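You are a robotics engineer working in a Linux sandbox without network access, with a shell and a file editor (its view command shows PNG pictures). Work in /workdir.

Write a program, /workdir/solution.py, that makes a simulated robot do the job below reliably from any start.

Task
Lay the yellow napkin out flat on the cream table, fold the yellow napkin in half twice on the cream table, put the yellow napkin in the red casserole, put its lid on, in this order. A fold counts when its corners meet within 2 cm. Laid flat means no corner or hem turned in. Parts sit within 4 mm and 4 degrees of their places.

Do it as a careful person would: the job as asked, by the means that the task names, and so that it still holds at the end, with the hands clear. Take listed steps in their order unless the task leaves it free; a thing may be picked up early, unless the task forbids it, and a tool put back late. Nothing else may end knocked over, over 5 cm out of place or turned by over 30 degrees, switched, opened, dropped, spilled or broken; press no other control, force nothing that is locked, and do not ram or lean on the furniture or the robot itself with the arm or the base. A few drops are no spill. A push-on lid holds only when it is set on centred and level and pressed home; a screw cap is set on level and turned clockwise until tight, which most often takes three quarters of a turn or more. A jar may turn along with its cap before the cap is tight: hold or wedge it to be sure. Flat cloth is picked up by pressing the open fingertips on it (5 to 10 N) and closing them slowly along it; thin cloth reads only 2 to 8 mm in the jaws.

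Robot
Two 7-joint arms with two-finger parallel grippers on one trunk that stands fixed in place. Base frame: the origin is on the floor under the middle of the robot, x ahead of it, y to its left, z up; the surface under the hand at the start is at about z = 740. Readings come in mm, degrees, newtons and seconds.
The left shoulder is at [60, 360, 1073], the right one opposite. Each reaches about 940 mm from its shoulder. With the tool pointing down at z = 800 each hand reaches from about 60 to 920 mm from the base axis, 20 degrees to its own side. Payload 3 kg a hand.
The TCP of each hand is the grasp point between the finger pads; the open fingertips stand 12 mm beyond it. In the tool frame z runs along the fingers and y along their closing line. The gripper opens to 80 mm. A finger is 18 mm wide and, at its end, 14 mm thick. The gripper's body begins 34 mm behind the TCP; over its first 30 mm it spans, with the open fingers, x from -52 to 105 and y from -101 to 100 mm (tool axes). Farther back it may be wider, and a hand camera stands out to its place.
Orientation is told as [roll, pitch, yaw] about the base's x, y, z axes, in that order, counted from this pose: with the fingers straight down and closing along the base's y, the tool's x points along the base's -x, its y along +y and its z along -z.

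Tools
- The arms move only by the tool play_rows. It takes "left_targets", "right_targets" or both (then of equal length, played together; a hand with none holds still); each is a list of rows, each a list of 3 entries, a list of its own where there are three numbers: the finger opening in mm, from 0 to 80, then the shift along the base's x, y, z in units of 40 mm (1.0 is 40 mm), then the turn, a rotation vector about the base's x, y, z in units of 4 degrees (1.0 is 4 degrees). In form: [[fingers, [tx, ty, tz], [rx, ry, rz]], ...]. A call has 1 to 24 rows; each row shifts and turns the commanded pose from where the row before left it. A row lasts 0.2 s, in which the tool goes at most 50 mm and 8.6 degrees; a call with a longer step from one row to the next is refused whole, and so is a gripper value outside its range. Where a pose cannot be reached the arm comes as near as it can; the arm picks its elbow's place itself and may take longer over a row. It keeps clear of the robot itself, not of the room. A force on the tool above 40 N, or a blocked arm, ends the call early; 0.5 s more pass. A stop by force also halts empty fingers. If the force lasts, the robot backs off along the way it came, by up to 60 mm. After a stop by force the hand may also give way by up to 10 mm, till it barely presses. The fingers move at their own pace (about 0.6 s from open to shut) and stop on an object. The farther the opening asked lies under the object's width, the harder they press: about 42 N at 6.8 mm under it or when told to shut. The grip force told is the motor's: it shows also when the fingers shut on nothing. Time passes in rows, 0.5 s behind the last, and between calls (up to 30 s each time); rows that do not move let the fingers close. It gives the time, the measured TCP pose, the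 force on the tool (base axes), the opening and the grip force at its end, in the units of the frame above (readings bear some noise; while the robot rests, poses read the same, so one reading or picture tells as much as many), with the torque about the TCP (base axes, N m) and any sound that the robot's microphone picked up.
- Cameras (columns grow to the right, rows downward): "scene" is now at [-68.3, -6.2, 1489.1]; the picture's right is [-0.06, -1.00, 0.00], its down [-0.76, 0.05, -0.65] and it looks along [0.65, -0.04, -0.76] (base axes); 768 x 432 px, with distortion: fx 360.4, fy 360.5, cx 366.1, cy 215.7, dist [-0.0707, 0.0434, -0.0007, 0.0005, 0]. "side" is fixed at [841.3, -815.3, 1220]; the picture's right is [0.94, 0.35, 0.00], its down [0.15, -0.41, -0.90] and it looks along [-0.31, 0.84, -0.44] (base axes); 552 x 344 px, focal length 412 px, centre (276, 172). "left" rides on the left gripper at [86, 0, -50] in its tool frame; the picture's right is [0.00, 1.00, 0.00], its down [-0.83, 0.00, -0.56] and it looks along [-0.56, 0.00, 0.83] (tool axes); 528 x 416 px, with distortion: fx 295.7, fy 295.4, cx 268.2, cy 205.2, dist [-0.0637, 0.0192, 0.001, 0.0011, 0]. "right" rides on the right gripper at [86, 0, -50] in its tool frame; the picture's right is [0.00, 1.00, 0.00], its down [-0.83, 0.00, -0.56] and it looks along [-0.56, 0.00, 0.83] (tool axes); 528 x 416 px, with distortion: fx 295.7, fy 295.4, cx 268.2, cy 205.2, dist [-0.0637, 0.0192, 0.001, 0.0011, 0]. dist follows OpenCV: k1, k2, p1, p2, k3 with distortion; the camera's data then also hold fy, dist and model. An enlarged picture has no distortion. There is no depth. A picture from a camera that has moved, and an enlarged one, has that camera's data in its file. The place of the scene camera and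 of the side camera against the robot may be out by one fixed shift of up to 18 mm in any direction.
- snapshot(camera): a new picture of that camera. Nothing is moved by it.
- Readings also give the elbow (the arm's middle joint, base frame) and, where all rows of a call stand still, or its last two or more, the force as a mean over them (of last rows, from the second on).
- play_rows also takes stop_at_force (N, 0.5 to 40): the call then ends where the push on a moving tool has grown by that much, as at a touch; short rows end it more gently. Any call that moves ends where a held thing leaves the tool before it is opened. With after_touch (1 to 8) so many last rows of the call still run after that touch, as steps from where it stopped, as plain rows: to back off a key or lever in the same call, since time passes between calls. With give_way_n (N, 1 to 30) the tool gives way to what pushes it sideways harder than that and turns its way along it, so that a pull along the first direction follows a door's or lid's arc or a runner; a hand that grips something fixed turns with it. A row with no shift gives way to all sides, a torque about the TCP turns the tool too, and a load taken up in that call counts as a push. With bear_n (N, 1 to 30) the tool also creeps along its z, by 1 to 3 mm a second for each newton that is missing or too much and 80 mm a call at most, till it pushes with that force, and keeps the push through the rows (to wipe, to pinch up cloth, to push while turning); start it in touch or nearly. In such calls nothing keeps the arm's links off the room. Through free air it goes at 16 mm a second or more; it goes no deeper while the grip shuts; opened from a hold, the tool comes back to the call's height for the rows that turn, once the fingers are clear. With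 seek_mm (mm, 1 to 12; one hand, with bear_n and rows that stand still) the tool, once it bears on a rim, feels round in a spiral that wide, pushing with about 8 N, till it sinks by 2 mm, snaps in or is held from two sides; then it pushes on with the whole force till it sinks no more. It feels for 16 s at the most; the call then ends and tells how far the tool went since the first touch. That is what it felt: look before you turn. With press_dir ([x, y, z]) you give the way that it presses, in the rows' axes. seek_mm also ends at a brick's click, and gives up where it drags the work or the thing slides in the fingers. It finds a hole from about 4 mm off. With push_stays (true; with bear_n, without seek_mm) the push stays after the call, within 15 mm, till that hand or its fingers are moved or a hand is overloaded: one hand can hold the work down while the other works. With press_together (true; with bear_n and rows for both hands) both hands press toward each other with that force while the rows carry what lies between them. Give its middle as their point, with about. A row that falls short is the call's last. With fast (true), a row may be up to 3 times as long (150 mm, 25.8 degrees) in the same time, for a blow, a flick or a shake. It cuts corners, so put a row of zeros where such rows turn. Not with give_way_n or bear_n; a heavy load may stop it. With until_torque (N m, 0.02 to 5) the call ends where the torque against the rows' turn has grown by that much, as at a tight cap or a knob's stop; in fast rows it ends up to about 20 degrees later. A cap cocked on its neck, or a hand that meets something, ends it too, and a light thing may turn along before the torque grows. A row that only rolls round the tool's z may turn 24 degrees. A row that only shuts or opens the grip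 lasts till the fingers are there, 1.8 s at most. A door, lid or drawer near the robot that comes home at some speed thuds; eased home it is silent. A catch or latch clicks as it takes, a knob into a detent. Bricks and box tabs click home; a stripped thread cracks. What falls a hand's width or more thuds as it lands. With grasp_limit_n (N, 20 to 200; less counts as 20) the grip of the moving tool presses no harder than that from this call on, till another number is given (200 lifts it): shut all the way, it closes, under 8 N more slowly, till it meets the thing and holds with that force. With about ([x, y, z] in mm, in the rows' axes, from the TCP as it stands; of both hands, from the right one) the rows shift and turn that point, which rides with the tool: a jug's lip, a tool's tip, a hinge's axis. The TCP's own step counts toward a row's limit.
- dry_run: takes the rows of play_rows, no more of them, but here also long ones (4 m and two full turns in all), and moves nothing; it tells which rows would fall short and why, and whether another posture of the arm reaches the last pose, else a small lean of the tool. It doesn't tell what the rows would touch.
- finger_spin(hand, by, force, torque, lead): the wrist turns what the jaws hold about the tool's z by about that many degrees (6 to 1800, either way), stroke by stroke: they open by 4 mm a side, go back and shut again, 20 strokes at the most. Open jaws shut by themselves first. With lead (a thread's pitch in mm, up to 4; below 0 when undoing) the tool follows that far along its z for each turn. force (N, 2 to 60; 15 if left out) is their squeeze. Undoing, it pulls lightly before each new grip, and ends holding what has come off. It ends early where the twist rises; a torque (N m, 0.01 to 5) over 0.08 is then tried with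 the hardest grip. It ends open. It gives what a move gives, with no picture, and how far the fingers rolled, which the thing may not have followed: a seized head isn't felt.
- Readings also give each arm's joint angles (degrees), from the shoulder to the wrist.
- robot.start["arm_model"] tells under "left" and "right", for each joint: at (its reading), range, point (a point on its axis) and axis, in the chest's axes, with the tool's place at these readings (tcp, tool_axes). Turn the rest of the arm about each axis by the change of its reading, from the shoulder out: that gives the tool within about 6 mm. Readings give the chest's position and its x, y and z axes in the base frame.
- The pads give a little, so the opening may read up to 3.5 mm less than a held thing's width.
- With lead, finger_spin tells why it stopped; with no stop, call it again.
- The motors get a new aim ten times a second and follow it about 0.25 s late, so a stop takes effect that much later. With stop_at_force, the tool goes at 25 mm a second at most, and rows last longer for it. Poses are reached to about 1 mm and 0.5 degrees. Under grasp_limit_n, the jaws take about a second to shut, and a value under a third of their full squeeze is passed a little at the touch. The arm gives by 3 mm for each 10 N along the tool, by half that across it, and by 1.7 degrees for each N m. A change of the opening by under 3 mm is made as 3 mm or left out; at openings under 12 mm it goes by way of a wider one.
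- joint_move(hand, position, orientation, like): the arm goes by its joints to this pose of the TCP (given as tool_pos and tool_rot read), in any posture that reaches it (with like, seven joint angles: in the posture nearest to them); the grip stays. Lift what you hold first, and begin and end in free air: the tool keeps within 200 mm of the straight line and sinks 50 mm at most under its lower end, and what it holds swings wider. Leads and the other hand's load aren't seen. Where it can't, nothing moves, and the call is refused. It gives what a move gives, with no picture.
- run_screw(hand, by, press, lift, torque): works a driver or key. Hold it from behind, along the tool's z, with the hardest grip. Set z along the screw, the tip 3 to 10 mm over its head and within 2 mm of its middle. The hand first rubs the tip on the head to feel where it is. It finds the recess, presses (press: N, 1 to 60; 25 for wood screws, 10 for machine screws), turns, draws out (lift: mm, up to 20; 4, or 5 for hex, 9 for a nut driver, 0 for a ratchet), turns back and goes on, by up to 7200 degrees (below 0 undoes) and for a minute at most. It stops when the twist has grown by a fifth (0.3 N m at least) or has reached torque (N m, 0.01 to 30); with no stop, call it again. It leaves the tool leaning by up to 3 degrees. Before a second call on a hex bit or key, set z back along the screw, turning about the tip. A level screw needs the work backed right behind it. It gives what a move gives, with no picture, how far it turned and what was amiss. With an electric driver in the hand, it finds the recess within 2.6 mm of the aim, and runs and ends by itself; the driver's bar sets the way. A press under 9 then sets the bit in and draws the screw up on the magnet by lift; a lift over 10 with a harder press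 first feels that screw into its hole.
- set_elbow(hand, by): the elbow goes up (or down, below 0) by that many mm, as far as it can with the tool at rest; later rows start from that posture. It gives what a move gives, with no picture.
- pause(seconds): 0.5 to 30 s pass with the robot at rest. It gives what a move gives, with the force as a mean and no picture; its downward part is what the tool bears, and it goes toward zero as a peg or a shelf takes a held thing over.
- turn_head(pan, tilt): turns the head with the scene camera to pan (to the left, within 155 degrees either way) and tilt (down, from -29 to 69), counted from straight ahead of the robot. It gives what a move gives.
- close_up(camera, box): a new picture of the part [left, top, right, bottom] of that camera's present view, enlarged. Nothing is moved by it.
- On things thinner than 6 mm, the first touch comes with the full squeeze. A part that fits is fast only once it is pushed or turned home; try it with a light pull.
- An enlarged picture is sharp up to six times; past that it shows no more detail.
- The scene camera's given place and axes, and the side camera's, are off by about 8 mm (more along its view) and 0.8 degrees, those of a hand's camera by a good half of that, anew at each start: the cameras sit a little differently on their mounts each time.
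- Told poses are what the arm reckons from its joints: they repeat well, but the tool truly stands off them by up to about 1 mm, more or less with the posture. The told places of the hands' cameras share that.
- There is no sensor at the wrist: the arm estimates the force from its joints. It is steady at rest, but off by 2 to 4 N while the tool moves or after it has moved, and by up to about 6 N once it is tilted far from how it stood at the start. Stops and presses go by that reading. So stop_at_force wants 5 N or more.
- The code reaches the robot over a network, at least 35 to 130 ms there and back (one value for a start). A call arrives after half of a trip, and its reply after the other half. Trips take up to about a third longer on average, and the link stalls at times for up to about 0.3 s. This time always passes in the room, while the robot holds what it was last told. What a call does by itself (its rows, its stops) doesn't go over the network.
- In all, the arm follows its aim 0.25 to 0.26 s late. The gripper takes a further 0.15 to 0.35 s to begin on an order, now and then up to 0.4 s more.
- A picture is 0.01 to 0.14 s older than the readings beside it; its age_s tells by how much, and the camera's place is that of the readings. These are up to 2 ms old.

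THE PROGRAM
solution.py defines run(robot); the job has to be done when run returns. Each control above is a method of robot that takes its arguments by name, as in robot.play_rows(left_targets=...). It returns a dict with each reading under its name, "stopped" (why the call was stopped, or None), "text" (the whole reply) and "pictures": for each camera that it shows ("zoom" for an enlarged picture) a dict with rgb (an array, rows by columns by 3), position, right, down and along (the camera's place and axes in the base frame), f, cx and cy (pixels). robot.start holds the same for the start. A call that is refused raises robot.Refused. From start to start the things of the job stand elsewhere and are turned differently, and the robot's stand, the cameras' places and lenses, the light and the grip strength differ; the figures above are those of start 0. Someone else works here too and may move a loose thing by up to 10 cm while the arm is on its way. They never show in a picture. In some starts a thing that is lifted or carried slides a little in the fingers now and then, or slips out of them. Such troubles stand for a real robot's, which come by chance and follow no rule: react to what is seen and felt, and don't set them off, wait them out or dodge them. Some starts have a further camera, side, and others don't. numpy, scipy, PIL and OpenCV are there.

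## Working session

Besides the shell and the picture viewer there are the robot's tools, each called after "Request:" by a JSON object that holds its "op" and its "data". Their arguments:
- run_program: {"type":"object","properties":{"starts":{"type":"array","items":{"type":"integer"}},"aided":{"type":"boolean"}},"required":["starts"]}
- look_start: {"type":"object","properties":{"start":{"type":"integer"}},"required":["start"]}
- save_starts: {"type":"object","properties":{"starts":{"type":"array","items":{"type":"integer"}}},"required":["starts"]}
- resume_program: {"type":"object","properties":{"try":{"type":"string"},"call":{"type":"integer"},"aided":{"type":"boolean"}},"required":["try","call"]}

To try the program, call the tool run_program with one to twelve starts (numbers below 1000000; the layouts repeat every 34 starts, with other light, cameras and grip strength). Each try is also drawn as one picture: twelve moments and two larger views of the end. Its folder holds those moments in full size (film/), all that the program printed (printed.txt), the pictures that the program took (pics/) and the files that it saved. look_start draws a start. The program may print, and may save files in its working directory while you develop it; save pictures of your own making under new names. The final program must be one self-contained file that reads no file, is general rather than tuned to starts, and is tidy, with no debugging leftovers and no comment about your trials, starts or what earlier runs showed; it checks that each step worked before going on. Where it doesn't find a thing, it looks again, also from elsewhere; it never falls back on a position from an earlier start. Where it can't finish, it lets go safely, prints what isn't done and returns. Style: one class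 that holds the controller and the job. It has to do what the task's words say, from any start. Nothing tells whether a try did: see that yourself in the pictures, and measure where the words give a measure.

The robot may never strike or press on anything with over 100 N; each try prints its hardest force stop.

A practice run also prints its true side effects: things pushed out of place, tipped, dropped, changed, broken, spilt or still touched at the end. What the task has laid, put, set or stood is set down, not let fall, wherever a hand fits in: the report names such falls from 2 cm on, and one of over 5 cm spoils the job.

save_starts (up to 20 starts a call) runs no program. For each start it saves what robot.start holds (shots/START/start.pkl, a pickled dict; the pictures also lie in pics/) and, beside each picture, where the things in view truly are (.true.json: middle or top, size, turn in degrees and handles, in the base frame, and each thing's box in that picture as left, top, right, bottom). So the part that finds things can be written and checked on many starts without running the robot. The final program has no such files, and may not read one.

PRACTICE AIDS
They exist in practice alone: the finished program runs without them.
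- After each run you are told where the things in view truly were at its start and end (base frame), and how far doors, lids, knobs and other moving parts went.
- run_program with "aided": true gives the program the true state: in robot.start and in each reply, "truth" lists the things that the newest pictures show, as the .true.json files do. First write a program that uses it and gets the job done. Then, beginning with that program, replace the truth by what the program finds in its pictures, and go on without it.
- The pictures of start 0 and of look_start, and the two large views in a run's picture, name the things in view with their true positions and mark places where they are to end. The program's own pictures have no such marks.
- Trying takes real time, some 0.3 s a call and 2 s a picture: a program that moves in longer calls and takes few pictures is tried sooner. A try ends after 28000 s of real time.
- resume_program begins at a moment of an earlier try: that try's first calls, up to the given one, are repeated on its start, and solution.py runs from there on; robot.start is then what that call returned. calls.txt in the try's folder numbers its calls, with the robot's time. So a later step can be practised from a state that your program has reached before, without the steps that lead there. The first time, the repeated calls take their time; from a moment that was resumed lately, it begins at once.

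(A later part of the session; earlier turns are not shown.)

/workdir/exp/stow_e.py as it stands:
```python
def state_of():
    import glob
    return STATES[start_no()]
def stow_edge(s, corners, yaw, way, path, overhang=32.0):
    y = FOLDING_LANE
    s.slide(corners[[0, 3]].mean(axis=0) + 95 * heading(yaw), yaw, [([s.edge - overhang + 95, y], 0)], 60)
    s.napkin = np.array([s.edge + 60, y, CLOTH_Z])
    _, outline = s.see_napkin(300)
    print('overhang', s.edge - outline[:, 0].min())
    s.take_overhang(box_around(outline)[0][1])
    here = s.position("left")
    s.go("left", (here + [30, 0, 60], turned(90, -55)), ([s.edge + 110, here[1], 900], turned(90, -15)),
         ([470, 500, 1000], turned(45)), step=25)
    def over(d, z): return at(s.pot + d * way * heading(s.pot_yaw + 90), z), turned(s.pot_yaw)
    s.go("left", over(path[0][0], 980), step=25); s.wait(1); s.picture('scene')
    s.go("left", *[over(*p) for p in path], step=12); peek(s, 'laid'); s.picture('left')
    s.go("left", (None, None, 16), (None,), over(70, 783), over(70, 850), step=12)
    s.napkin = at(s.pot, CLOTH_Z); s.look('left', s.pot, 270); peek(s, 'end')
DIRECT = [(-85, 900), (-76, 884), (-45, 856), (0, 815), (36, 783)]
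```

View /workdir/view/m0.png

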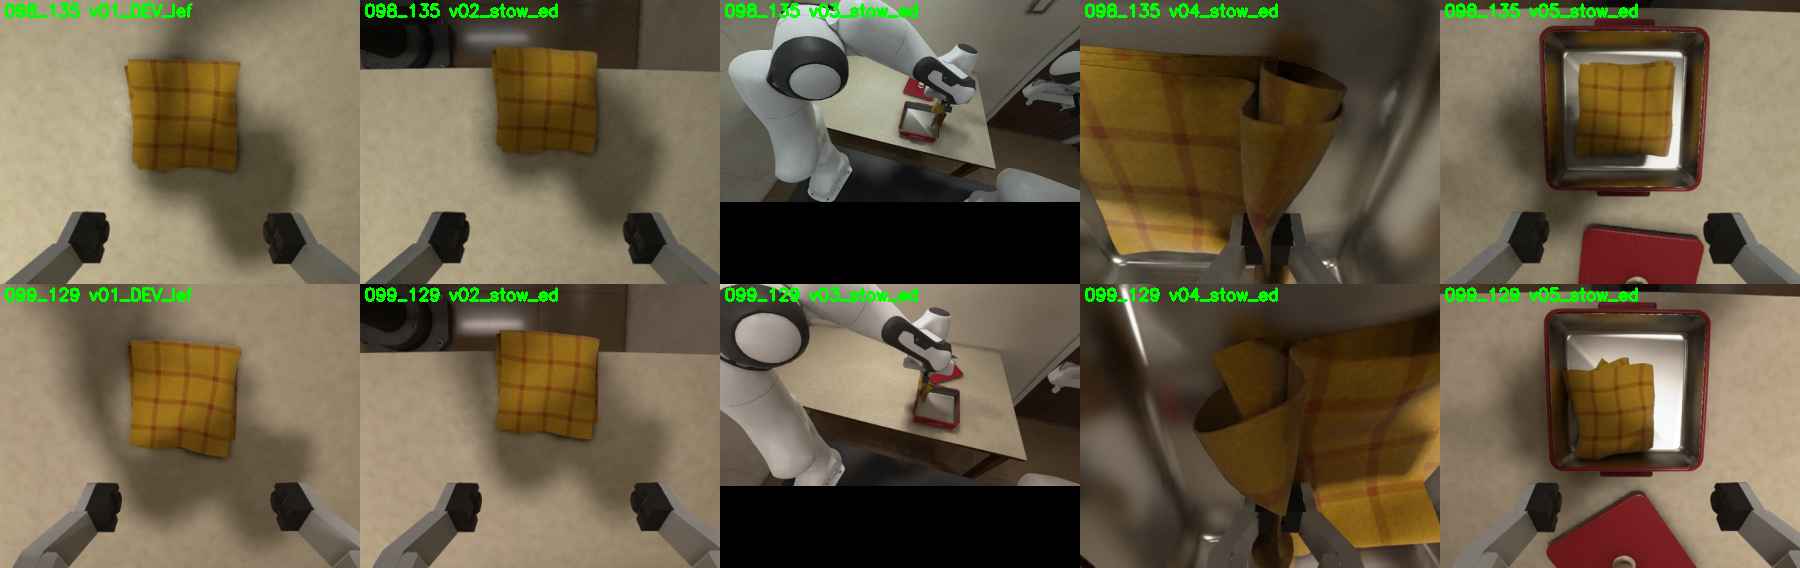

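```bash
cd /workdir; wc -l src/*.py exp/stow_e.py; cat src/a_head.py
```

```text
  431 src/a_head.py
  703 src/b_job.py
   92 src/dev.py
   19 exp/stow_e.py
 1245 total
"""Lay the napkin flat, fold it twice, put it in the casserole and put the lid on."""
import re
from contextlib import suppress
from itertools import combinations

import cv2
import numpy as np
from scipy.ndimage import binary_fill_holes, gaussian_filter1d, maximum_filter1d
from scipy.optimize import least_squares
from scipy.spatial.transform import Rotation

# The things, in mm.
TABLE_Z = 740.0
TABLE_NOSE = 5.0
CLOTH_Z = TABLE_Z + 2
NAPKIN = 290.0
FIRST_STRIPE = 27.0
REAL = 0.56
POT_FLOOR_Z = TABLE_Z + 8
RIM_Z = TABLE_Z + 70
RIM_HALF = 108.0
LID_HALF = 111.0
LID_PLATE = 15.0
LID_GRIP = 17.0
LID_SINK = 9.0
KNOB = 38.0

# The robot, in mm.
HANDS = ("left", "right")
OTHER = {"left": "right", "right": "left"}
SIDE = {"left": 1, "right": -1}
SHOULDER = {"left": np.array([60.0, 360.0, 1073.0]), "right": np.array([60.0, -360.0, 1073.0])}
PARK = {"left": np.array([430.0, 590.0, 1060.0]), "right": np.array([430.0, -480.0, 1060.0])}
PARK_POSTURE = {"left": (12, -18, 18, 139, 7, 60, 28), "right": (-2, -28, -15, 148, -8, 60, -11)}
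HOOK_POSTURE = {"left": (-23, 2, -10, 81, 0, 97, -33), "right": (23, 2, 10, 81, 0, 97, 33)}
CAMERA_OFFSET = np.array([-86.0, 0.0, 50.0])
CLEAR_VIEW_LEAN = 26.0
FINGERTIP = 12.0
UP = np.array([0.0, 0.0, 1.0])

# The second fold is made at this y, from an end that hangs this far over the table's edge.
FOLDING_LANE = 680.0
OVERHANG = 35.0

STEPS = ("laying the napkin flat", "the first fold", "the second fold", "putting it in the casserole", "the lid")


# ---------------------------------------------------------------- geometry

def at(point, z):
    return np.array([point[0], point[1], z], float)


def sided(hand, x, y, z):
    """The point with its y counted toward the hand's own side."""
    return np.array([x, y * SIDE[hand], z], float)


def heading(degrees):
    return np.array([np.cos(np.radians(degrees)), np.sin(np.radians(degrees)), 0.0])


def bearing(vector):
    return float(np.degrees(np.arctan2(vector[1], vector[0])))


def span(a, b):
    """Distance between two points as seen from above."""
    return float(np.hypot(a[0] - b[0], a[1] - b[1]))


def wrap(degrees, period=360.0, middle=0.0):
    return (degrees - middle + period / 2) % period - period / 2 + middle


def turned(yaw=0.0, tilt=0.0):
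    """Fingers down and turned by yaw; a positive tilt then leans the wrist forward."""
    return Rotation.from_euler("zy", [yaw, tilt], degrees=True)


def lean_and_yaw(rotation):
    """Splits the rotation into a yaw, in degrees, and the lean that follows it."""
    lean = Rotation.from_rotvec(np.cross(UP, rotation.apply(UP)))
    return lean, bearing((lean.inv() * rotation).apply(heading(0)))


def fingers(rotation):
    return rotation.apply(-UP)


def stretch(hand, point, rotation):
    """Distance from the shoulder to the wrist joint, at most 720 mm."""
    axis = fingers(rotation)
    arm = SHOULDER[hand] - (np.asarray(point, float) - 207 * axis)
    along = arm @ axis
    return float(np.hypot(np.linalg.norm(arm - along * axis) - 88, along))


def within_reach(hand, point, rotation):
    """The rotation, with the wrist leaned toward the shoulder as far as the reach calls for."""
    axis = heading(bearing(np.asarray(point, float) - SHOULDER[hand]) - 90)
    for lean in range(46):
        leaned = Rotation.from_rotvec(lean * axis, degrees=True) * rotation
        if stretch(hand, point, leaned) < 700:
            break
    return leaned


def level_tips(hand, point, yaw):
    """Fingers down at that yaw and leaned about their closing line as far as the reach calls for,
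    so that both tips touch the table alike; None if no such lean will do."""
    leaned = (turned(yaw) * turned(0, tilt) for tilt in sorted(range(-20, 21, 2), key=abs))
    return next((rotation for rotation in leaned if 310 < stretch(hand, point + 20 * UP, rotation) < 692), None)


# ---------------------------------------------------------------- pictures

def remounted(view, mount):
    """The view with its camera shifted (mm) and turned (degrees) in its own axes."""
    axes = np.array([view["right"], view["down"], view["along"]], float)
    turn = Rotation.from_rotvec(mount[3:], degrees=True).as_matrix()
    return dict(view, eye=np.array(view["position"], float) + mount[:3] @ axes, axes=turn.T @ axes)


def lens(view):
    matrix = np.array([[view["f"], 0, view["cx"]], [0, view.get("fy", view["f"]), view["cy"]], [0, 0, 1]], float)
    return matrix, np.array(view.get("dist", np.zeros(5)), float)


def project(view, points):
    matrix, (k1, k2, p1, p2, k3) = lens(view)
    local = (np.asarray(points, float) - view["eye"]) @ view["axes"].T
    x, y = (np.clip(local[..., i] / np.maximum(local[..., 2], 1e-3), -3, 3) for i in (0, 1))
    r2 = x * x + y * y
    radial = 1 + r2 * (k1 + r2 * (k2 + r2 * k3))
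    x, y = x * radial + 2 * p1 * x * y + p2 * (r2 + 2 * x * x), y * radial + p1 * (r2 + 2 * y * y) + 2 * p2 * x * y
    return np.stack([x, y, np.ones_like(x)], axis=-1) @ matrix[:2].T


def rays(view, pixels):
    flat = cv2.undistortPoints(np.asarray(pixels, float).reshape(-1, 1, 2), *lens(view))[:, 0]
    return np.c_[flat, np.ones(len(flat))] @ view["axes"]


def on_plane(view, pixels, z):
    """Where the pixels' rays meet the level plane at height z."""
    ray = rays(view, pixels)
    return view["eye"] + ray * (z - view["eye"][2]) / np.minimum(ray[:, 2:], -1e-3)


def sample(view, channel, points):
    """The channel's values at a grid of points in space; NaN outside the picture."""
    pixels = project(view, points).astype(np.float32)
    return cv2.remap(view[channel], pixels[..., 0], pixels[..., 1], cv2.INTER_LINEAR,
                     borderMode=cv2.BORDER_CONSTANT, borderValue=np.nan)


def with_colours(picture):
    """The picture with its brightness and its shares of yellow and red, which shadows hardly change."""
    red, green, blue = cv2.split(cv2.GaussianBlur(picture["rgb"].astype(np.float32), (0, 0), 0.7))
    light = red + green + blue + 20
    return dict(picture, light=light, yellow=(green - blue) / light, red=(red - 2 * green + blue) / light)


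def blobs(mask, least):
    """The mask's connected parts of at least that many pixels, the largest first."""
    count, labels, stats, _ = cv2.connectedComponentsWithStats(mask.astype(np.uint8))
    order = sorted(range(1, count), key=lambda i: -stats[i, cv2.CC_STAT_AREA])
    return [labels == i for i in order if stats[i, cv2.CC_STAT_AREA] >= least]


def border(mask):
    contours, _ = cv2.findContours(mask.astype(np.uint8), cv2.RETR_EXTERNAL, cv2.CHAIN_APPROX_NONE)
    return max(contours, key=len)[:, 0].astype(float)


def box_around(points):
    """Middle, the two side lengths and the first side's bearing of the smallest level box."""
    middle, sides, angle = cv2.minAreaRect(np.ascontiguousarray(points[:, :2], np.float32))
    return at(middle, points[:, 2].mean()), np.array(sides), angle


def level_grid(xs, ys, z):
    return np.stack(np.broadcast_arrays(xs[:, None], ys[None, :], z), axis=-1)


def square_sides(middle, yaw, half, along, across):
    """Points along the four sides of a level square, each with a row of points across its side."""
    grid = [middle + along[:, None, None] * heading(yaw + 90 * k + 90)
            + (half + across)[None, :, None] * heading(yaw + 90 * k) for k in range(4)]
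    return np.concatenate(grid)


def off_square(points, middle, yaw, half):
    """How far outside the level square's nearest side each point lies."""
    local = (points - middle) @ np.array([heading(yaw), heading(yaw + 90)]).T
    return np.abs(local).max(axis=-1) - half


# ---------------------------------------------------------------- casserole, lid and table

def seek_square(view, z, hollow):
    """Middle and yaw of a red square at height z, a rim if hollow and else a plate; None if there is none."""
    grid = level_grid(np.arange(100, 1150, 4.0), np.arange(-900, 1300, 4.0), z)
    red = np.clip(np.nan_to_num(sample(view, "red", grid)) / 0.25, 0, 1)
    window = level_grid(*[np.arange(-192, 193, 4.0)] * 2, 0)
    best = (0.3 if hollow else 0.55, None)
    for yaw in range(-42, 48, 6):
        out = off_square(window, np.zeros(3), yaw, RIM_HALF)
        plus, minus = (abs(out) < 5, out < -15) if hollow else ((out > -40) & (out < -4), (out > 10) & (out < 25))
        score = cv2.filter2D(red, -1, plus / plus.sum() - minus / minus.sum(), borderType=cv2.BORDER_CONSTANT)
        if score.max() > best[0]:
            best = (score.max(), (grid.reshape(-1, 3)[score.argmax()], float(yaw)))
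    return best[1]


def seek_rim(view):
    return seek_square(view, RIM_Z, hollow=True)


def rim_pixels(view, middle, yaw, reach):
    """Pixels on the middle line of the casserole's narrow red rim, sought near the given square."""
    across = np.arange(-reach, reach + 0.1, 0.5)
    grid = square_sides(middle, yaw, RIM_HALF, np.arange(-84.0, 85.0, 3.0), across)
    profile = np.nan_to_num(sample(view, "red", grid), nan=1.0)
    peak = profile.max(axis=1, keepdims=True)
    band = np.maximum(profile - 0.5 * peak, 0)
    good = (peak[:, 0] > 0.12) & (band[:, [0, -1]].max(axis=1) == 0) & ((band > 0).sum(axis=1) < 18)
    if good.sum() < 60:
        return None
    weight = band[good] / band[good].sum(axis=1, keepdims=True)
    return project(view, (grid[good] * weight[..., None]).sum(axis=1))


def fit_rim(sightings, middle, yaw, free_mount):
    """The rim's middle and yaw that fit the (view, pixels) pairs, the camera's mount and the misfit."""
    def misfit(guess):
        mount = guess[3:] if free_mount else None
        errors = [off_square(on_plane(remounted(view, mount) if free_mount else view, pixels, RIM_Z),
                             at(guess, RIM_Z), guess[2], RIM_HALF) for view, pixels in sightings]
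        return np.concatenate(errors + [guess[3:6] / 4.0, guess[6:] / 0.4])

    start = np.r_[middle[:2], yaw, np.zeros(6 if free_mount else 0)]
    fit = least_squares(misfit, least_squares(misfit, start).x, loss="soft_l1", f_scale=0.5)
    return at(fit.x, RIM_Z), fit.x[2], fit.x[3:], float(np.percentile(np.abs(fit.fun), 80))


def find_rim(view):
    """The rim's middle, its yaw and its pixels; None if the view does not show it clearly."""
    square, pixels = seek_rim(view), None
    for reach in (16, 11):
        pixels = square and rim_pixels(view, *square, reach)
        square = None if pixels is None else fit_rim([(view, pixels)], *square, free_mount=False)[:2]
    return square and (*square, pixels)


def lid_edge_pixels(view, middle, turn, reach):
    """Pixels on the lid's outline, sought near the square with that middle and rotation."""
    across = np.arange(-reach, reach + 0.1, 0.5)
    flat = square_sides(np.zeros(3), 0, LID_HALF, np.arange(-88.0, 89.0, 3.0), across)
    grid = middle + flat @ turn.as_matrix().T
    profile = sample(view, "red", grid)
    inner, outer = profile[:, :6].mean(axis=1), profile[:, -6:].mean(axis=1)
    good = np.nan_to_num(inner - outer) > 0.08
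    good &= np.nan_to_num(outer, nan=1.0) < 0.06
    if good.sum() < 70:
        return None
    share = (profile[good] > ((inner + outer)[good] / 2)[:, None]).mean(axis=1)
    return project(view, grid[good, 0] + (grid[good, -1] - grid[good, 0]) * share[:, None])


def fit_lid(view, middle, yaw):
    """The middle of the lid's plate and its rotation, or None where the outline does not fit."""
    def pose(guess):
        return guess[:3], Rotation.from_rotvec(np.r_[guess[4:], 0], degrees=True) * turned(guess[3])

    def misfit(guess, ray):
        place, turn = pose(guess)
        normal = turn.apply(UP)
        hits = view["eye"] + ray * ((place - view["eye"]) @ normal / (ray @ normal))[:, None]
        return np.r_[off_square(turn.inv().apply(hits - place), np.zeros(3), 0, LID_HALF), guess[4:] / 3]

    guess = np.r_[middle, yaw, 0, 0]
    for reach in (30, 14, 7):
        pixels = lid_edge_pixels(view, *pose(guess), reach)
        if pixels is None:
            return None
        fit = least_squares(misfit, guess, args=(rays(view, pixels),), loss="soft_l1", f_scale=0.7)
        guess = fit.x
    return pose(guess) if np.percentile(np.abs(fit.fun), 70) < 1.5 else None


def table_edge(view, y):
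    """The x of the table's near edge around that y: the strongest long step from dark to bright."""
    xs = np.arange(100, 600, 0.5)
    light = sample(view, "light", level_grid(xs, np.arange(y - 160, y + 160, 4.0), TABLE_Z))
    step = np.median(np.nan_to_num(gaussian_filter1d(light, 3, axis=0, order=1)), axis=1)
    return float(xs[step.argmax()]) + TABLE_NOSE if step.max() > 0.012 * np.nanpercentile(light, 90) else None


# ---------------------------------------------------------------- the napkin

def napkin_mask(view, zoom=1):
    """The largest yellow patch, with its stripes and sheen filled in; None if there is none."""
    yellow = cv2.resize(view["yellow"], None, fx=zoom, fy=zoom, interpolation=cv2.INTER_LINEAR)
    mask = yellow > np.clip(np.median(yellow[yellow < 0.17]) + 0.085, 0.15, 0.19)
    mask = cv2.morphologyEx(mask.astype(np.uint8), cv2.MORPH_CLOSE, np.ones((2 * zoom + 1,) * 2))
    for part in blobs(mask, 150 * zoom ** 2):
        if np.percentile(yellow[part], 80) > 0.2:
            return binary_fill_holes(part)
    return None


def napkin_outline(view, z=CLOTH_Z):
    """The napkin's outline, anticlockwise in steps of 1 mm, and whether the picture shows all of it."""
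    mask = napkin_mask(view, 2)
    if mask is None:
        return None, False
    pixels = border(mask)
    whole = pixels.min() > 2 and (pixels.max(axis=0) < np.array(mask.shape[::-1]) - 3).all()
    points = gaussian_filter1d(on_plane(view, (pixels - 0.5) / 2, z), 1.5, axis=0, mode="wrap")
    if cv2.contourArea(points[:, :2].astype(np.float32), oriented=True) < 0:
        points = points[::-1]
    closed = np.r_[points, points[:1]]
    run = np.r_[0, np.cumsum(np.linalg.norm(np.diff(closed, axis=0), axis=1))]
    return np.stack([np.interp(np.arange(run[-1]), run, column) for column in closed.T], axis=1), bool(whole)


def area(outline):
    return cv2.contourArea(outline[:, :2].astype(np.float32))


def line_through(points):
    """A point on the best line through the points, and its direction from the first toward the last."""
    middle = points.mean(axis=0)
    direction = np.linalg.svd(points - middle, full_matrices=False)[2][0]
    return middle, direction * np.sign(direction @ (points[-1] - points[0]))


def outline_corners(view, outline):
    """The outline's corners. The edge "onward" runs on anticlockwise and "back" runs back; "straight" tells
    how far each does. "real" is high at one of the napkin's own corners lying flat, by its stripes,
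    and low where a fold or a tuck makes the corner."""
    count = len(outline)
    ahead, behind = np.roll(outline, -25, axis=0) - outline, outline - np.roll(outline, 25, axis=0)
    bend = np.degrees(np.arctan2(np.cross(behind, ahead)[:, 2], (behind * ahead).sum(axis=1)))
    offsets = np.arange(5.0, 58.0)
    stripe = np.exp(-0.5 * ((offsets[4:-4] - FIRST_STRIPE) / 4) ** 2)
    pattern = (stripe[:, None] + stripe[None, :]).astype(np.float32)
    corners = []
    for i in np.flatnonzero((bend > 45) & (bend == maximum_filter1d(bend, 41, mode="wrap"))):
        runs = [outline[(i + way * np.arange(8, count)) % count] for way in (1, -1)]
        (first, onward), (second, back) = (line_through(run[:40]) for run in runs)
        opening = np.degrees(np.arccos(np.clip(onward @ back, -1, 1)))
        if not 25 < opening < 150:
            continue
        point = first + onward * np.cross(second - first, back)[2] / np.cross(onward, back)[2]
        patch = sample(view, "red", point + offsets[:, None, None] * onward + offsets[None, :, None] * back)
        match = cv2.matchTemplate(np.nan_to_num(patch), pattern, cv2.TM_CCOEFF_NORMED).max()
        blunt = np.linalg.norm(outline - point, axis=1).min()
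        real = match - max(0, abs(opening - 90) - 12) / 40 - max(0, blunt - 4) / 15
        straight = {name: np.argmax(np.abs(np.cross(run - point, edge)[:, 2]) > 6)
                    for name, run, edge in zip(("onward", "back"), runs, (onward, back))}
        corners.append({"point": point, "onward": onward, "back": back, "straight": straight, "real": float(real)})
    return corners


def flat_corners(view, outline):
    """The four corners, anticlockwise from the near right one, if the napkin lies flat; else None."""
    corners = [corner for corner in outline_corners(view, outline) if corner["real"] > REAL]
    if len(corners) != 4 or area(outline) < 0.93 * NAPKIN ** 2:
        return None
    points = np.array([corner["point"] for corner in corners])
    points = np.roll(points, -np.argmin(points[:, 0] + points[:, 1]), axis=0)
    sides = np.linalg.norm(points - np.roll(points, 1, axis=0), axis=1)
    skew = span(points[0], points[2]) - span(points[1], points[3])
    return points if np.abs(sides - NAPKIN - 4).max() < 16 and abs(skew) < 30 else None


def box_corners(outline, yaw):
    """The corners of a roughly rectangular outline whose first side runs along about that yaw,
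    anticlockwise, from the lines along its four sides; and the bearing of the first side."""
    middle, _, angle = box_around(outline)
    yaw = wrap(angle, 90, yaw)
    starts = [int(np.argmax((outline - middle) @ heading(yaw - 135 + 90 * k))) for k in range(4)]
    corners = []
    for i in starts:
        (first, onward), (second, back) = (line_through(outline[(i + way * np.arange(12, 70)) % len(outline)])
                                           for way in (1, -1))
        crossing = np.cross(onward, back)[2]
        point = first + onward * np.cross(second - first, back)[2] / crossing if crossing > 0.7 else outline[i]
        corners.append(point)
    return np.array(corners), yaw


def folded_to(outline, corners, sides):
    """Whether the outline fills the box with these corners, and the box's sides stay in the (least, most) ranges.
    A fold that misses its edge makes a side longer."""
    lengths = np.linalg.norm(corners - np.roll(corners, -1, axis=0), axis=1)
    return abs(area(outline) / area(corners) - 1) < 0.08 and all(a < n < b for n, (a, b) in zip(lengths, sides))


def lowest_ray(view):
    """The ray to the lowest point of the hanging napkin; None if it is not in the picture."""
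    mask = napkin_mask(view)
    if mask is None:
        return None
    pixels = border(mask)
    ray = rays(view, pixels)
    ray /= np.linalg.norm(ray, axis=1, keepdims=True)
    lowest = np.argmin(ray[:, 2])
    inside = pixels[lowest].min() > 2 and (pixels[lowest] < np.array(mask.shape[::-1]) - 3).all()
    return ray[lowest] if inside else None


def meeting_point(eyes, directions):
    """The point nearest to all the rays, and how far it is from the farthest."""
    across = [np.eye(3) - np.outer(direction, direction) for direction in directions]
    point = np.linalg.solve(sum(across), sum(a @ eye for a, eye in zip(across, eyes)))
    return point, max(np.linalg.norm(a @ (point - eye)) for a, eye in zip(across, eyes))


def hanging_tip(views, hook):
    """The lowest point under the hook on which all views or, as a tip seen edge-on is lost, two agree."""
    sightings = [(view["eye"], ray) for view in views if (ray := lowest_ray(view)) is not None]
    for count, tolerance in ((3, 2.5), (2, 4.0)):
        meetings = [meeting_point(*zip(*chosen)) for chosen in combinations(sightings, count)]
        tips = [tip for tip, miss in meetings if miss < tolerance and span(tip, hook) < 150 and tip[2] < hook[2] - 130]
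        if tips:
            return min(tips, key=lambda tip: tip[2])
    return None
```

```bash
cd /workdir; cat exp/stow_e.py; cat src/dev.py; cat tools/build.sh
```

```text
def state_of():
    import glob
    return STATES[start_no()]
def stow_edge(s, corners, yaw, way, path, overhang=32.0):
    y = FOLDING_LANE
    s.slide(corners[[0, 3]].mean(axis=0) + 95 * heading(yaw), yaw, [([s.edge - overhang + 95, y], 0)], 60)
    s.napkin = np.array([s.edge + 60, y, CLOTH_Z])
    _, outline = s.see_napkin(300)
    print('overhang', s.edge - outline[:, 0].min())
    s.take_overhang(box_around(outline)[0][1])
    here = s.position("left")
    s.go("left", (here + [30, 0, 60], turned(90, -55)), ([s.edge + 110, here[1], 900], turned(90, -15)),
         ([470, 500, 1000], turned(45)), step=25)
    def over(d, z): return at(s.pot + d * way * heading(s.pot_yaw + 90), z), turned(s.pot_yaw)
    s.go("left", over(path[0][0], 980), step=25); s.wait(1); s.picture('scene')
    s.go("left", *[over(*p) for p in path], step=12); peek(s, 'laid'); s.picture('left')
    s.go("left", (None, None, 16), (None,), over(70, 783), over(70, 850), step=12)
    s.napkin = at(s.pot, CLOTH_Z); s.look('left', s.pot, 270); peek(s, 'end')
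DIRECT = [(-85, 900), (-76, 884), (-45, 856), (0, 815), (36, 783)]


# ================================================================ development only
import pickle, traceback, sys, builtins
np.set_printoptions(precision=1, suppress=True, linewidth=200)
_log = open('log.txt', 'w')
def print(*a): builtins.print(*a, file=_log, flush=True)
class Spy:
    def __init__(s, robot): s.r = robot; s.start = robot.start; s.Refused = robot.Refused; s.truth = {}; s.t = 0; s.n = 0; s.keep(robot.start)
    def keep(s, o):
        t = o.get('truth')
        if t: s.truth.update({x['name']: x for x in (t['things'] if isinstance(t, dict) else t)})
        s.t = o.get('t', s.t)
    def __getattr__(s, name):
        def call(**k):
            o = getattr(s.r, name)(**k); s.n += 1; s.keep(o)
            if o.get('stopped') and 'stop_at_force' not in k: print('STOP', s.n, round(s.t), o['stopped'][:150])
            if name != 'dry_run' and 'short by' in o.get('text', ''): print('SHORT', s.n, [l for l in o['text'].split('\n') if 'short by' in l][0][-110:], np.round(o['left_joint angles']), np.round(o['right_joint angles']))
            return o
        return call
def _oc(job):
    n = job.robot.truth.get('yellow napkin')
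    return None if n is None else np.array(n['own_corners'], float)
def _state(job):
    n = job.robot.truth.get('yellow napkin')
    if n is None: return ''
    oc = _oc(job); D = np.linalg.norm(oc[:, None] - oc[None], axis=2)
    return f"open {n['lies_open']} top {n['top_z']:.0f} pair {np.sort(D + 999 * np.eye(4), 1)[:, 0].max():.0f} all {D.max():.0f} oc {oc.astype(int).tolist()}"
class Dev(NapkinJob):
    k = 0
    def picture(s, camera):
        v = super().picture(camera); s.k += 1
        f = sys._getframe(1); names = []
        while f and len(names) < 8:
            if f.f_code.co_name not in ('look', 'wrapped', 'see_napkin', 'see_folded', 'glance', '<listcomp>', 'picture'): names.append(f.f_code.co_name)
            f = f.f_back
        tag = names[0]
        if tag == 'sight_rim' and names[1] == 'stow': tag = 'inpot'
        if tag != 'sight_rim' or SAVE_ALL:
            pickle.dump(({a: b for a, b in v.items() if a not in ('light', 'yellow', 'red')}, list(s.robot.truth.values())), open(f'v{s.k:02d}_{tag}_{camera}.pkl', 'wb'))
        if tag not in ('sight_rim', 'search', 'survey', 'see_lid') and not (tag == 'take_hanging_tip' and abs(v['eye'][0] - 450) > 30): print(f'  pic {s.k} call {s.robot.n} {tag}', _state(s))
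        return v
_bc = box_corners
def box_corners(outline, yaw):
    c, y = _bc(outline, yaw); print('  box', c[:, :2].round().astype(int).tolist(), np.linalg.norm(c - np.roll(c, -1, 0), axis=1).round(), round(area(outline) / area(c), 3)); return c, y
def _wrap(name):
    inner = getattr(NapkinJob, name)
    def wrapped(s, *a, **k):
        try: r = inner(s, *a, **k)
        except Exception as e:
            if not getattr(e, 'seen', 0): print('FAIL', name, s.robot.n, round(s.robot.t), repr(e)[:160]); e.seen = 1
            raise
        extra = ''
        if name in ('calibrate', 'survey'): extra = f"pot {s.pot} {s.pot_yaw:.1f} true {s.robot.truth.get('hot box', {}).get('top')} edge {s.edge} mount {s.mount[a[0]] if a else ''}"
        if name in ('pinch', 'take_overhang', 'take_hanging_tip', 'pull_taut'): extra = f"gaps {s.gap('left')} {s.gap('right')} L {s.position('left')} R {s.position('right')}"
        if name == 'find_lid': extra = f"{s.lid} {r[1].as_euler('zyx', degrees=True)} true { {k: v for k, v in s.robot.truth.get('red casserole lid', {}).items() if k in ('centre', 'yaw', 'tilt')} } pot {s.pot} {s.pot_yaw:.1f} {s.robot.truth.get('red casserole', {}).get('centre')}"
        if name == 'release_lid': extra = f'{s.position(a[0])}'
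        if name in JOINTS: extra += f" q {np.round(s.reading['left_joint angles']).astype(int).tolist()} {np.round(s.reading['right_joint angles']).astype(int).tolist()}"
        if name == 'survey': print('STATE', repr(dict(mount={k: v.round(3).tolist() for k, v in s.mount.items()}, pot=s.pot.round(2).tolist(), pot_yaw=round(float(s.pot_yaw), 2), edge=float(s.edge), line=float(s.line), head_error=s.head_error.round(1).tolist())))
        print(name, s.robot.n, round(s.robot.t), '' if r is None or isinstance(r, (dict, tuple, np.ndarray)) else r, extra)
        return r
    setattr(Dev, name, wrapped)
for _n in 'calibrate survey lay_down let_go pinch pull_taut take_overhang take_hanging_tip pick_up hand_over find_lid lay_triangle spread draw_in lay_flat first_fold second_fold stow release_lid put_lid_on'.split():
    if hasattr(NapkinJob, _n): _wrap(_n)
SAVE_ALL = False
JOINTS = ('take_hanging_tip', 'spread', 'first_fold', 'second_fold', 'stow')
def restore(job, st):
    job.mount = {k: np.array(v) for k, v in st['mount'].items()}; job.pot = np.array(st['pot']); job.pot_yaw = st['pot_yaw']; job.edge = st['edge']; job.line = st['line']; job.head_error = np.array(st.get('head_error', [0, 0, 0.]))
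    if 'left_tool_pos' not in job.reading: job.wait(0.5)
    for h in HANDS: job.opening[h] = 0.0 if job.reading[h + '_grasp_force'] > 5 else min(80.0, float(round(job.gap(h))))
    print('STATE', st)
def peek(job, tag, cam='scene'):
    o = job.robot.snapshot(camera=cam); oc = _oc(job); D = np.linalg.norm(oc[:, None] - oc[None], axis=2)
    print('  peek', job.robot.n, tag, 'all', int(D.max()), 'L', job.position('left').round(), round(job.gap('left'), 1), 'oc0', oc[0].astype(int).tolist(), 'rel', (oc[1:] - oc[0]).astype(int).tolist())
def trace(job, name):
    inner, play = getattr(job, name), job.play
    def spy(*a, **k):
        r = play(*a, **k); peek(job, name); return r
    def traced(*a):
        job.play = spy
        try: return inner(*a)
        finally: job.play = play
    setattr(job, name, traced)
def start_no():
    import os
    m = re.search(r'start(\d+)', os.getcwd()); print('cwd', os.getcwd())
    return int(m[1]) if m else int(np.random.default_rng().integers(1000))
def run(robot):
    job = Dev(Spy(robot))
    try: DEV(job)
    except Exception: print('EXC', traceback.format_exc()[-600:])
def DEV(job): job.run()
#!/bin/bash
cd /workdir
if [ "$1" = final ]; then cat src/a_head.py src/b_job.py > solution.py; else (cat src/a_head.py src/b_job.py src/dev.py; echo "$1") > solution.py; fi
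python3 -c "import ast;ast.parse(open('solution.py').read())"
```

```bash
cd /workdir; sed -n 1,360p src/b_job.py
```

```text
# ---------------------------------------------------------------- the job

class NapkinJob:
    """Drives the two arms through the job. A step that does not work raises RuntimeError."""

    def __init__(self, robot):
        self.robot = robot
        self.troubles = (RuntimeError, robot.Refused)
        self.reading = robot.start
        self.opening = {hand: 80.0 for hand in HANDS}
        self.mount = {camera: np.zeros(6) for camera in HANDS + ("scene",)}
        self.pot = None
        self.pot_yaw = 0.0
        self.head_error = None
        self.edge = None
        self.line = None
        self.napkin = None
        self.lid = None
        self.steps_done = 0

    # ------------------------------------------------------------ moving

    def position(self, hand):
        return np.array(self.reading[hand + "_tool_pos"], float)

    def rotation(self, hand):
        return Rotation.from_euler("xyz", self.reading[hand + "_tool_rot"], degrees=True)

    def gap(self, hand):
        return self.reading[hand + "_finger_gap"]

    def holds_cloth(self, hand):
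        return self.opening[hand] == 0 and self.gap(hand) > 1.2

    def play(self, poses, **options):
        """Takes each hand through its (point, rotation, opening) poses, one a row; False if it ends
        at a touch that was asked for. It goes on where cloth only shifted in the fingers."""
        while len(next(iter(poses.values()))):
            targets = {}
            for hand, ahead in poses.items():
                behind = [(self.position(hand), self.rotation(hand), None)] + ahead[:23]
                targets[hand + "_targets"] = [
                    [opening, ((point - last) / 40).tolist(), ((rotation * was.inv()).as_rotvec(degrees=True) / 4).tolist()]
                    for (last, was, _), (point, rotation, opening) in zip(behind, ahead)]
            held = [hand for hand in poses if self.holds_cloth(hand)]
            self.reading = self.robot.play_rows(**targets, **options)
            stop, done = self.reading["stopped"], 24
            if stop and "left the tool" in stop and held and all(map(self.holds_cloth, held)):
                done = int(re.search(r"row (\d+)", stop)[1])
            elif stop and "stop_at_force" in options:
                return False
            elif stop or "short by" in self.reading["text"]:
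                raise RuntimeError(stop or "a pose was out of reach")
            poses = {hand: ahead[done:] for hand, ahead in poses.items()}
        return True

    def move(self, ways, step=38.0, turn=7.0, **options):
        """Takes the hands along their ways together. A waypoint is (point, rotation, opening),
        where None or a missing entry keeps what is."""
        poses = {hand: [] for hand in ways}
        last = {hand: (self.position(hand), self.rotation(hand)) for hand in ways}
        wanted = {hand: self.rotation(hand) for hand in ways}
        for waypoints in zip(*ways.values()):
            legs = {}
            for hand, waypoint in zip(ways, waypoints):
                point, rotation, opening = (tuple(waypoint) + (None, None))[:3]
                point = last[hand][0] if point is None else np.array(point, float)
                wanted[hand] = wanted[hand] if rotation is None else rotation
                rotation = within_reach(hand, point, wanted[hand])
                self.opening[hand] = self.opening[hand] if opening is None else float(opening)
                legs[hand] = *last[hand], point - last[hand][0], (rotation * last[hand][1].inv()).as_rotvec()
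                last[hand] = point, rotation
            count = max(1, *(int(np.ceil(max(np.linalg.norm(shift) / step, np.degrees(np.linalg.norm(spin)) / turn)))
                             for _, _, shift, spin in legs.values()))
            for hand, (point, rotation, shift, spin) in legs.items():
                poses[hand] += [(point + share * shift, Rotation.from_rotvec(share * spin) * rotation, self.opening[hand])
                                for share in np.arange(1, count + 1) / count]
        return self.play(poses, **options)

    def go(self, hand, *waypoints, **options):
        return self.move({hand: waypoints}, **options)

    def carry(self, stations, step=25.0):
        """Moves both hands through stations, each a waypoint for either hand."""
        self.move({hand: [station[hand] for station in stations] for hand in HANDS}, step=step)

    def grip(self, hands, openings, **options):
        """Takes the fingers through the openings while the hands stand still."""
        self.opening.update({hand: float(openings[-1]) for hand in hands})
        self.play({hand: [(self.position(hand), self.rotation(hand), float(opening)) for opening in openings]
                   for hand in hands}, **options)

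    def wait(self, seconds):
        self.reading = self.robot.pause(seconds=seconds)

    def take_posture(self, hand, point, posture):
        """Brings the arm back to the given joint angles if it has drifted from them, fingers down at the point."""
        if np.abs(np.subtract(self.reading[hand + "_joint angles"], posture)).max() > 18:
            with suppress(self.robot.Refused):
                self.reading = self.robot.joint_move(hand=hand, position=list(point), orientation=[0, 0, 0],
                                                     like=list(posture))

    def park(self, *hands):
        """Raises the hands and takes them out of each other's way."""
        ways = {hand: [(at(self.position(hand), max(self.position(hand)[2], 900)),), (PARK[hand], turned(), 80)]
                for hand in hands if np.linalg.norm(self.position(hand) - PARK[hand]) > 5}
        if ways:
            with suppress(RuntimeError):
                self.move(ways)
        for hand in ways:
            self.take_posture(hand, PARK[hand].tolist(), PARK_POSTURE[hand])

    # ------------------------------------------------------------ looking

    def picture(self, camera):
        shot = self.robot.snapshot(camera=camera)["pictures"][camera]
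        return remounted(with_colours(shot), self.mount[camera])

    def glance(self, pan):
        """A picture from the head, turned that far to the left."""
        self.reading = self.robot.turn_head(pan=pan, tilt=50)
        return self.picture("scene")

    def look(self, hand, target, height, yaw=0.0):
        """A picture of the target from that high over it, as straight down as the arm reaches."""
        for tilt in np.arange(CLEAR_VIEW_LEAN, -30, -2):
            rotation = turned(yaw) * turned(0, tilt)
            eye = target + height * (UP - np.tan(np.radians(CLEAR_VIEW_LEAN - tilt)) * heading(yaw))
            point = eye - rotation.apply(CAMERA_OFFSET)
            if stretch(hand, point, rotation) < 680:
                break
        here = self.position(hand)
        self.go(hand, (at(here, max(here[2], min(point[2], 880))),), (point, rotation, 80))
        return self.picture(hand)

    def search(self, name, find):
        """Looks for a thing with the head's camera and then with the hands' until find(view) gives it."""
        self.park(*HANDS)
        for pan in (0, 35, -35):
            found = find(self.glance(pan))
            if found is not None:
                return found
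        for hand, places in (("left", (700, 350, 50)), ("right", (-400, -100))):
            for y in places:
                for x in (420, 720):
                    found = find(self.look(hand, np.array([x, y, TABLE_Z]), 450))
                    if found is not None:
                        self.park(hand)
                        return found
            self.park(hand)
        raise RuntimeError(f"the {name} is nowhere to be seen")

    def sight_rim(self, hand, shift, height, yaw):
        """Looks at the casserole from above, notes its place and gives the view and the rim's pixels."""
        for _ in range(3):
            view = self.look(hand, self.pot + shift, height, yaw)
            if rim := find_rim(view):
                self.pot, self.pot_yaw, pixels = rim
                return view, pixels
            self.pot, self.pot_yaw = self.search("casserole", seek_rim)
        raise RuntimeError("the casserole's rim is not clear to see")

    def calibrate(self, hand):
        """Finds how the hand's camera sits on its mount, from four views of the casserole's rim."""
        for _ in range(3):
            sightings = [self.sight_rim(hand, np.array([0, y, 0]), height, yaw)
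                         for y, height, yaw in ((60, 320, -55), (-60, 270, -55), (-60, 320, 55), (60, 270, 55))]
            middle, yaw, mount, misfit = fit_rim(sightings, self.pot, self.pot_yaw, free_mount=True)
            if misfit < 1.5:
                self.pot, self.pot_yaw, self.mount[hand] = middle, yaw, mount
                return
        raise RuntimeError("the views of the casserole do not agree")

    def survey(self):
        """Finds the casserole and the table's edge, and chooses the free place to work at."""
        self.pot, self.pot_yaw = self.search("casserole", seek_rim)
        self.calibrate("right")
        self.park("right")
        self.calibrate("left")
        self.head_error = self.pot - self.search("casserole", seek_rim)[0]
        self.line = max(275.0, self.pot[1] + 230)
        for x, y in ((370, 640), (330, 500), (450, 640)):
            self.edge = table_edge(self.look("left", np.array([x, y, TABLE_Z]), 330), y)
            if self.edge is not None:
                return
        raise RuntimeError("the table's edge is not to be seen")

    def find_napkin(self):
        def middle(view):
            outline, _ = napkin_outline(view)
            if outline is not None and area(outline) > 4000 and np.abs(outline[:, :2]).max() < 1300:
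                return box_around(outline)[0]
            return None

        self.napkin = self.search("napkin", middle)

    def see_napkin(self, height):
        """The view and the outline of the whole napkin, seen from straight above it."""
        for _ in range(4):
            hand, other = HANDS if self.napkin[1] > self.pot[1] else HANDS[::-1]
            self.park(other)
            view = self.look(hand, self.napkin, height)
            outline, whole = napkin_outline(view)
            if outline is None:
                self.find_napkin()
                continue
            aimed, self.napkin = self.napkin, box_around(outline)[0]
            if whole and span(aimed, self.napkin) < 0.2 * height:
                return view, outline
            height = min(height + (0 if whole else 40), 480)
        raise RuntimeError("the napkin is not in view")

    # ------------------------------------------------------------ handling cloth

    def pinch(self, spots, gap, force, feel=False):
        """Presses the open fingertips on the cloth and closes them; gives the hands that caught none.
        A spot is a point on the cloth and the hand's yaw. With feel, the cloth may lie in a heap."""
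        def station(height):
            return {hand: [(point + height * UP, level_tips(hand, point, yaw) or turned(yaw), gap)]
                    for hand, (point, yaw) in spots.items()}

        over = max(self.position(hand)[2] - point[2] for hand, (point, _) in spots.items())
        self.move(station(np.clip(over, 40, 110)))
        self.move(station(50 if feel else 27))
        self.move(station(15), **({"step": 5, "stop_at_force": 12} if feel else {}))
        self.grip(spots, [gap] * 3, bear_n=force)
        with suppress(RuntimeError):
            self.grip(spots, list(range(gap - 6, 11, -6)) + [0, 0], bear_n=force)
            self.move({hand: [(self.position(hand) + 14 * UP,)] for hand in spots}, step=15)
        return [hand for hand in spots if not self.holds_cloth(hand)]

    def pinch_up(self, hand, point, yaw):
        """Pinches flat cloth at the point with one hand, a little wider and harder after a miss."""
        for attempt in range(3):
            if not self.pinch({hand: (point, yaw)}, 48 + 5 * attempt, 7 + attempt):
                return True
            self.go(hand, (self.position(hand) + 25 * UP, None, 48))
        return False

    def pull_taut(self, most, force, slack):
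        """Draws the left hand away until the cloth between the hands is taut; gives their distance."""
        away = heading(bearing(self.position("left") - self.position("right")))
        self.go("left", (self.position("left") + away * most,), step=5, stop_at_force=force)
        self.go("left", (self.position("left") - away * slack,))
        self.check_holding(*HANDS)
        return span(self.position("left"), self.position("right"))

    def check_holding(self, *hands):
        for hand in hands:
            if not self.holds_cloth(hand):
                raise RuntimeError(f"the {hand} hand does not hold the napkin")

    def slide(self, point, yaw, way, gap):
        """Slides the folded napkin over the table under the left hand's open fingertips."""
        self.go("left", (at(point, TABLE_Z + 110), turned(yaw), gap), (at(point, TABLE_Z + 30),),
                (at(point, TABLE_Z + 18),))
        self.grip(["left"], [gap] * 3, bear_n=5.5)
        for place, yaw in way:
            self.go("left", (at(place, self.position("left")[2]), turned(yaw)), step=20, turn=4, bear_n=5.5)
        self.go("left", (at(self.position("left"), TABLE_Z + 60),))

    def take_overhang(self, y):
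        """Lifts what hangs over the table's near edge on the left hand's lower finger and grips it."""
        rotation = turned(90, -75)
        axis = fingers(rotation)

        def lower_tip_at(x, z, opening=80):
            tip = np.array([self.edge + x, y, TABLE_Z + z])
            return tip - FINGERTIP * axis + np.cross(axis, heading(90)) * opening / 2, rotation, opening

        self.go("left", ([self.edge + 90, y, 900], turned(90), 80), lower_tip_at(-45, 40),
                lower_tip_at(-60, -50), lower_tip_at(-9, -50), step=30)
        self.go("left", lower_tip_at(-9, -20), lower_tip_at(-9, 2, 56), step=8)
        self.go("left", *[lower_tip_at(-9, 2, opening) for opening in [48, 40, 32, 24, 16, 0, 0, 0]], step=30)
        self.check_holding("left")

    def lay_down(self, hand):
        """Draws the hanging napkin on to the free table toward the robot and lets go of it there."""
        here, x = self.position(hand), self.edge + 90
        y, yaw = (FOLDING_LANE - 20, -90) if hand == "left" else (self.line, 0)
        self.go(hand, (at(here, max(here[2], 860)),), ([500, (here[1] + y) / 2, 1200], turned(yaw)),
                ([x + 250, y, 1150],), ([x + 240, y, 1060],), ([x + 150, y, 900],), ([x + 30, y, 785],),
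                ([x, y, TABLE_Z + 28],), step=30)
        self.go(hand, (None, None, 36), (None,), ([x - 15, y, TABLE_Z + 80],), step=15)
        self.napkin = np.array([x + 130, y, CLOTH_Z])

    def let_go(self):
        """Sets down whatever cloth the hands hold and takes them clear of the table."""
        for hand in HANDS:
            here, axis = self.position(hand), fingers(self.rotation(hand))
            on_table = here[0] > self.edge + 20 and here[2] < TABLE_Z + 45
            if on_table or not self.holds_cloth(hand) or self.holds_cloth(OTHER[hand]):
                with suppress(*self.troubles):
                    self.grip([hand], [max(40, self.opening[hand])] * 2)
                    self.go(hand, (here - 50 * axis,))
        self.park(*[hand for hand in HANDS if not self.holds_cloth(hand)])
        for hand in HANDS:
            if self.holds_cloth(hand):
                with suppress(*self.troubles):
                    self.lay_down(hand)
                self.park(hand)

    # ------------------------------------------------------------ laying the napkin flat

    def spots_to_pinch(self, view, outline):
        """(merit, point, yaw) of places to pinch: near the napkin's corners and, failing those, anywhere on it."""
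        def covered(points):
            return bool((sample(view, "yellow", np.array([points])) > 0.2).all())

        def fits(point, yaw):
            body = point + level_grid(np.linspace(-105, 52, 8), np.linspace(-101, 101, 9), 0) @ turned(yaw).as_matrix().T
            return point[0] > self.edge + 20 and off_square(body, self.pot, self.pot_yaw, RIM_HALF + 20).min() > 0

        on_table = [(2 * (corner["real"] > REAL) + corner["real"] / 4 + min(corner["straight"][across], 100) / 400,
                     corner["point"] + 22 * corner[along] + 33 * corner[across], bearing(corner[along]))
                    for corner in outline_corners(view, outline)
                    for along, across in (("back", "onward"), ("onward", "back"))]
        middle = box_around(outline)[0]
        on_table += [(-2, point, yaw) for point in outline[::25] * 0.6 + middle * 0.4 for yaw in (0, 90)
                     if covered([point + 24 * way * heading(yaw + 90) for way in (-1, 1)])]
        spots = [spot for spot in on_table if fits(spot[1], spot[2]) and fits(spot[1], spot[2] + 180)]
        for yaw in self.pot_yaw + np.array([0, 90, 180, 270]):
            for along in range(-60, 61, 20):
                point = self.pot + RIM_HALF * heading(yaw) + along * heading(yaw + 90)
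                if covered([point + shift * heading(yaw + 90) for shift in (-32, 0, 32)]):
                    spots.append((-4, point, yaw))
        return spots + [(-6, at(self.pot, POT_FLOOR_Z + 2), self.pot_yaw + 45)] * covered([at(self.pot, POT_FLOOR_Z)])

    def pick_up(self):
        """Pinches up the napkin, by a corner if it shows one; gives the hand that holds it."""
        missed = []
        for attempt in range(9):
            choices = [(merit + (hand == "right") - point[0] / 1000 - sum(span(point, old) < 25 for old in missed),
                        hand, point, wrap(yaw, 180, bearing(point - SHOULDER[hand])))
                       for merit, point, yaw in self.spots_to_pinch(*self.see_napkin(420))
                       for hand in HANDS if level_tips(hand, point, yaw) is not None]
            if not choices:
                raise RuntimeError("no hand can get at the napkin")
            _, hand, point, yaw = max(choices, key=lambda choice: choice[0])
            self.park(OTHER[hand])
            with suppress(*self.troubles):
                if not self.pinch({hand: (point, yaw)}, 48, 7 + attempt % 3, feel=True):
                    return hand
            self.let_go()
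            missed.append(point)
        raise RuntimeError("the napkin could not be pinched up")

    def take_hanging_tip(self, holder, twist):
        """One hand lets the napkin hang and the other takes its lowest tip; gives the length between.
        After a miss the napkin is turned. Its tip is best taken edge-on, where it is hard to see,
        so the last sighting is turned along with it."""
        taker, here = OTHER[holder], self.position(holder)
        hook, level = sided(holder, 520, 60, 1310), turned(-90 * SIDE[taker]) * turned(0, -80)
        self.park(taker)
        self.go(holder, (at(here, max(830, here[2])),), ([520, here[1] * 0.7, max(1150, here[2])],))
        self.move({holder: [(hook, turned()), (None,)],
                   taker: [(sided(taker, 520, 480, 1050), turned(-45 * SIDE[taker]), 80),
                           (sided(taker, 600, 260, 990), level)]})
```

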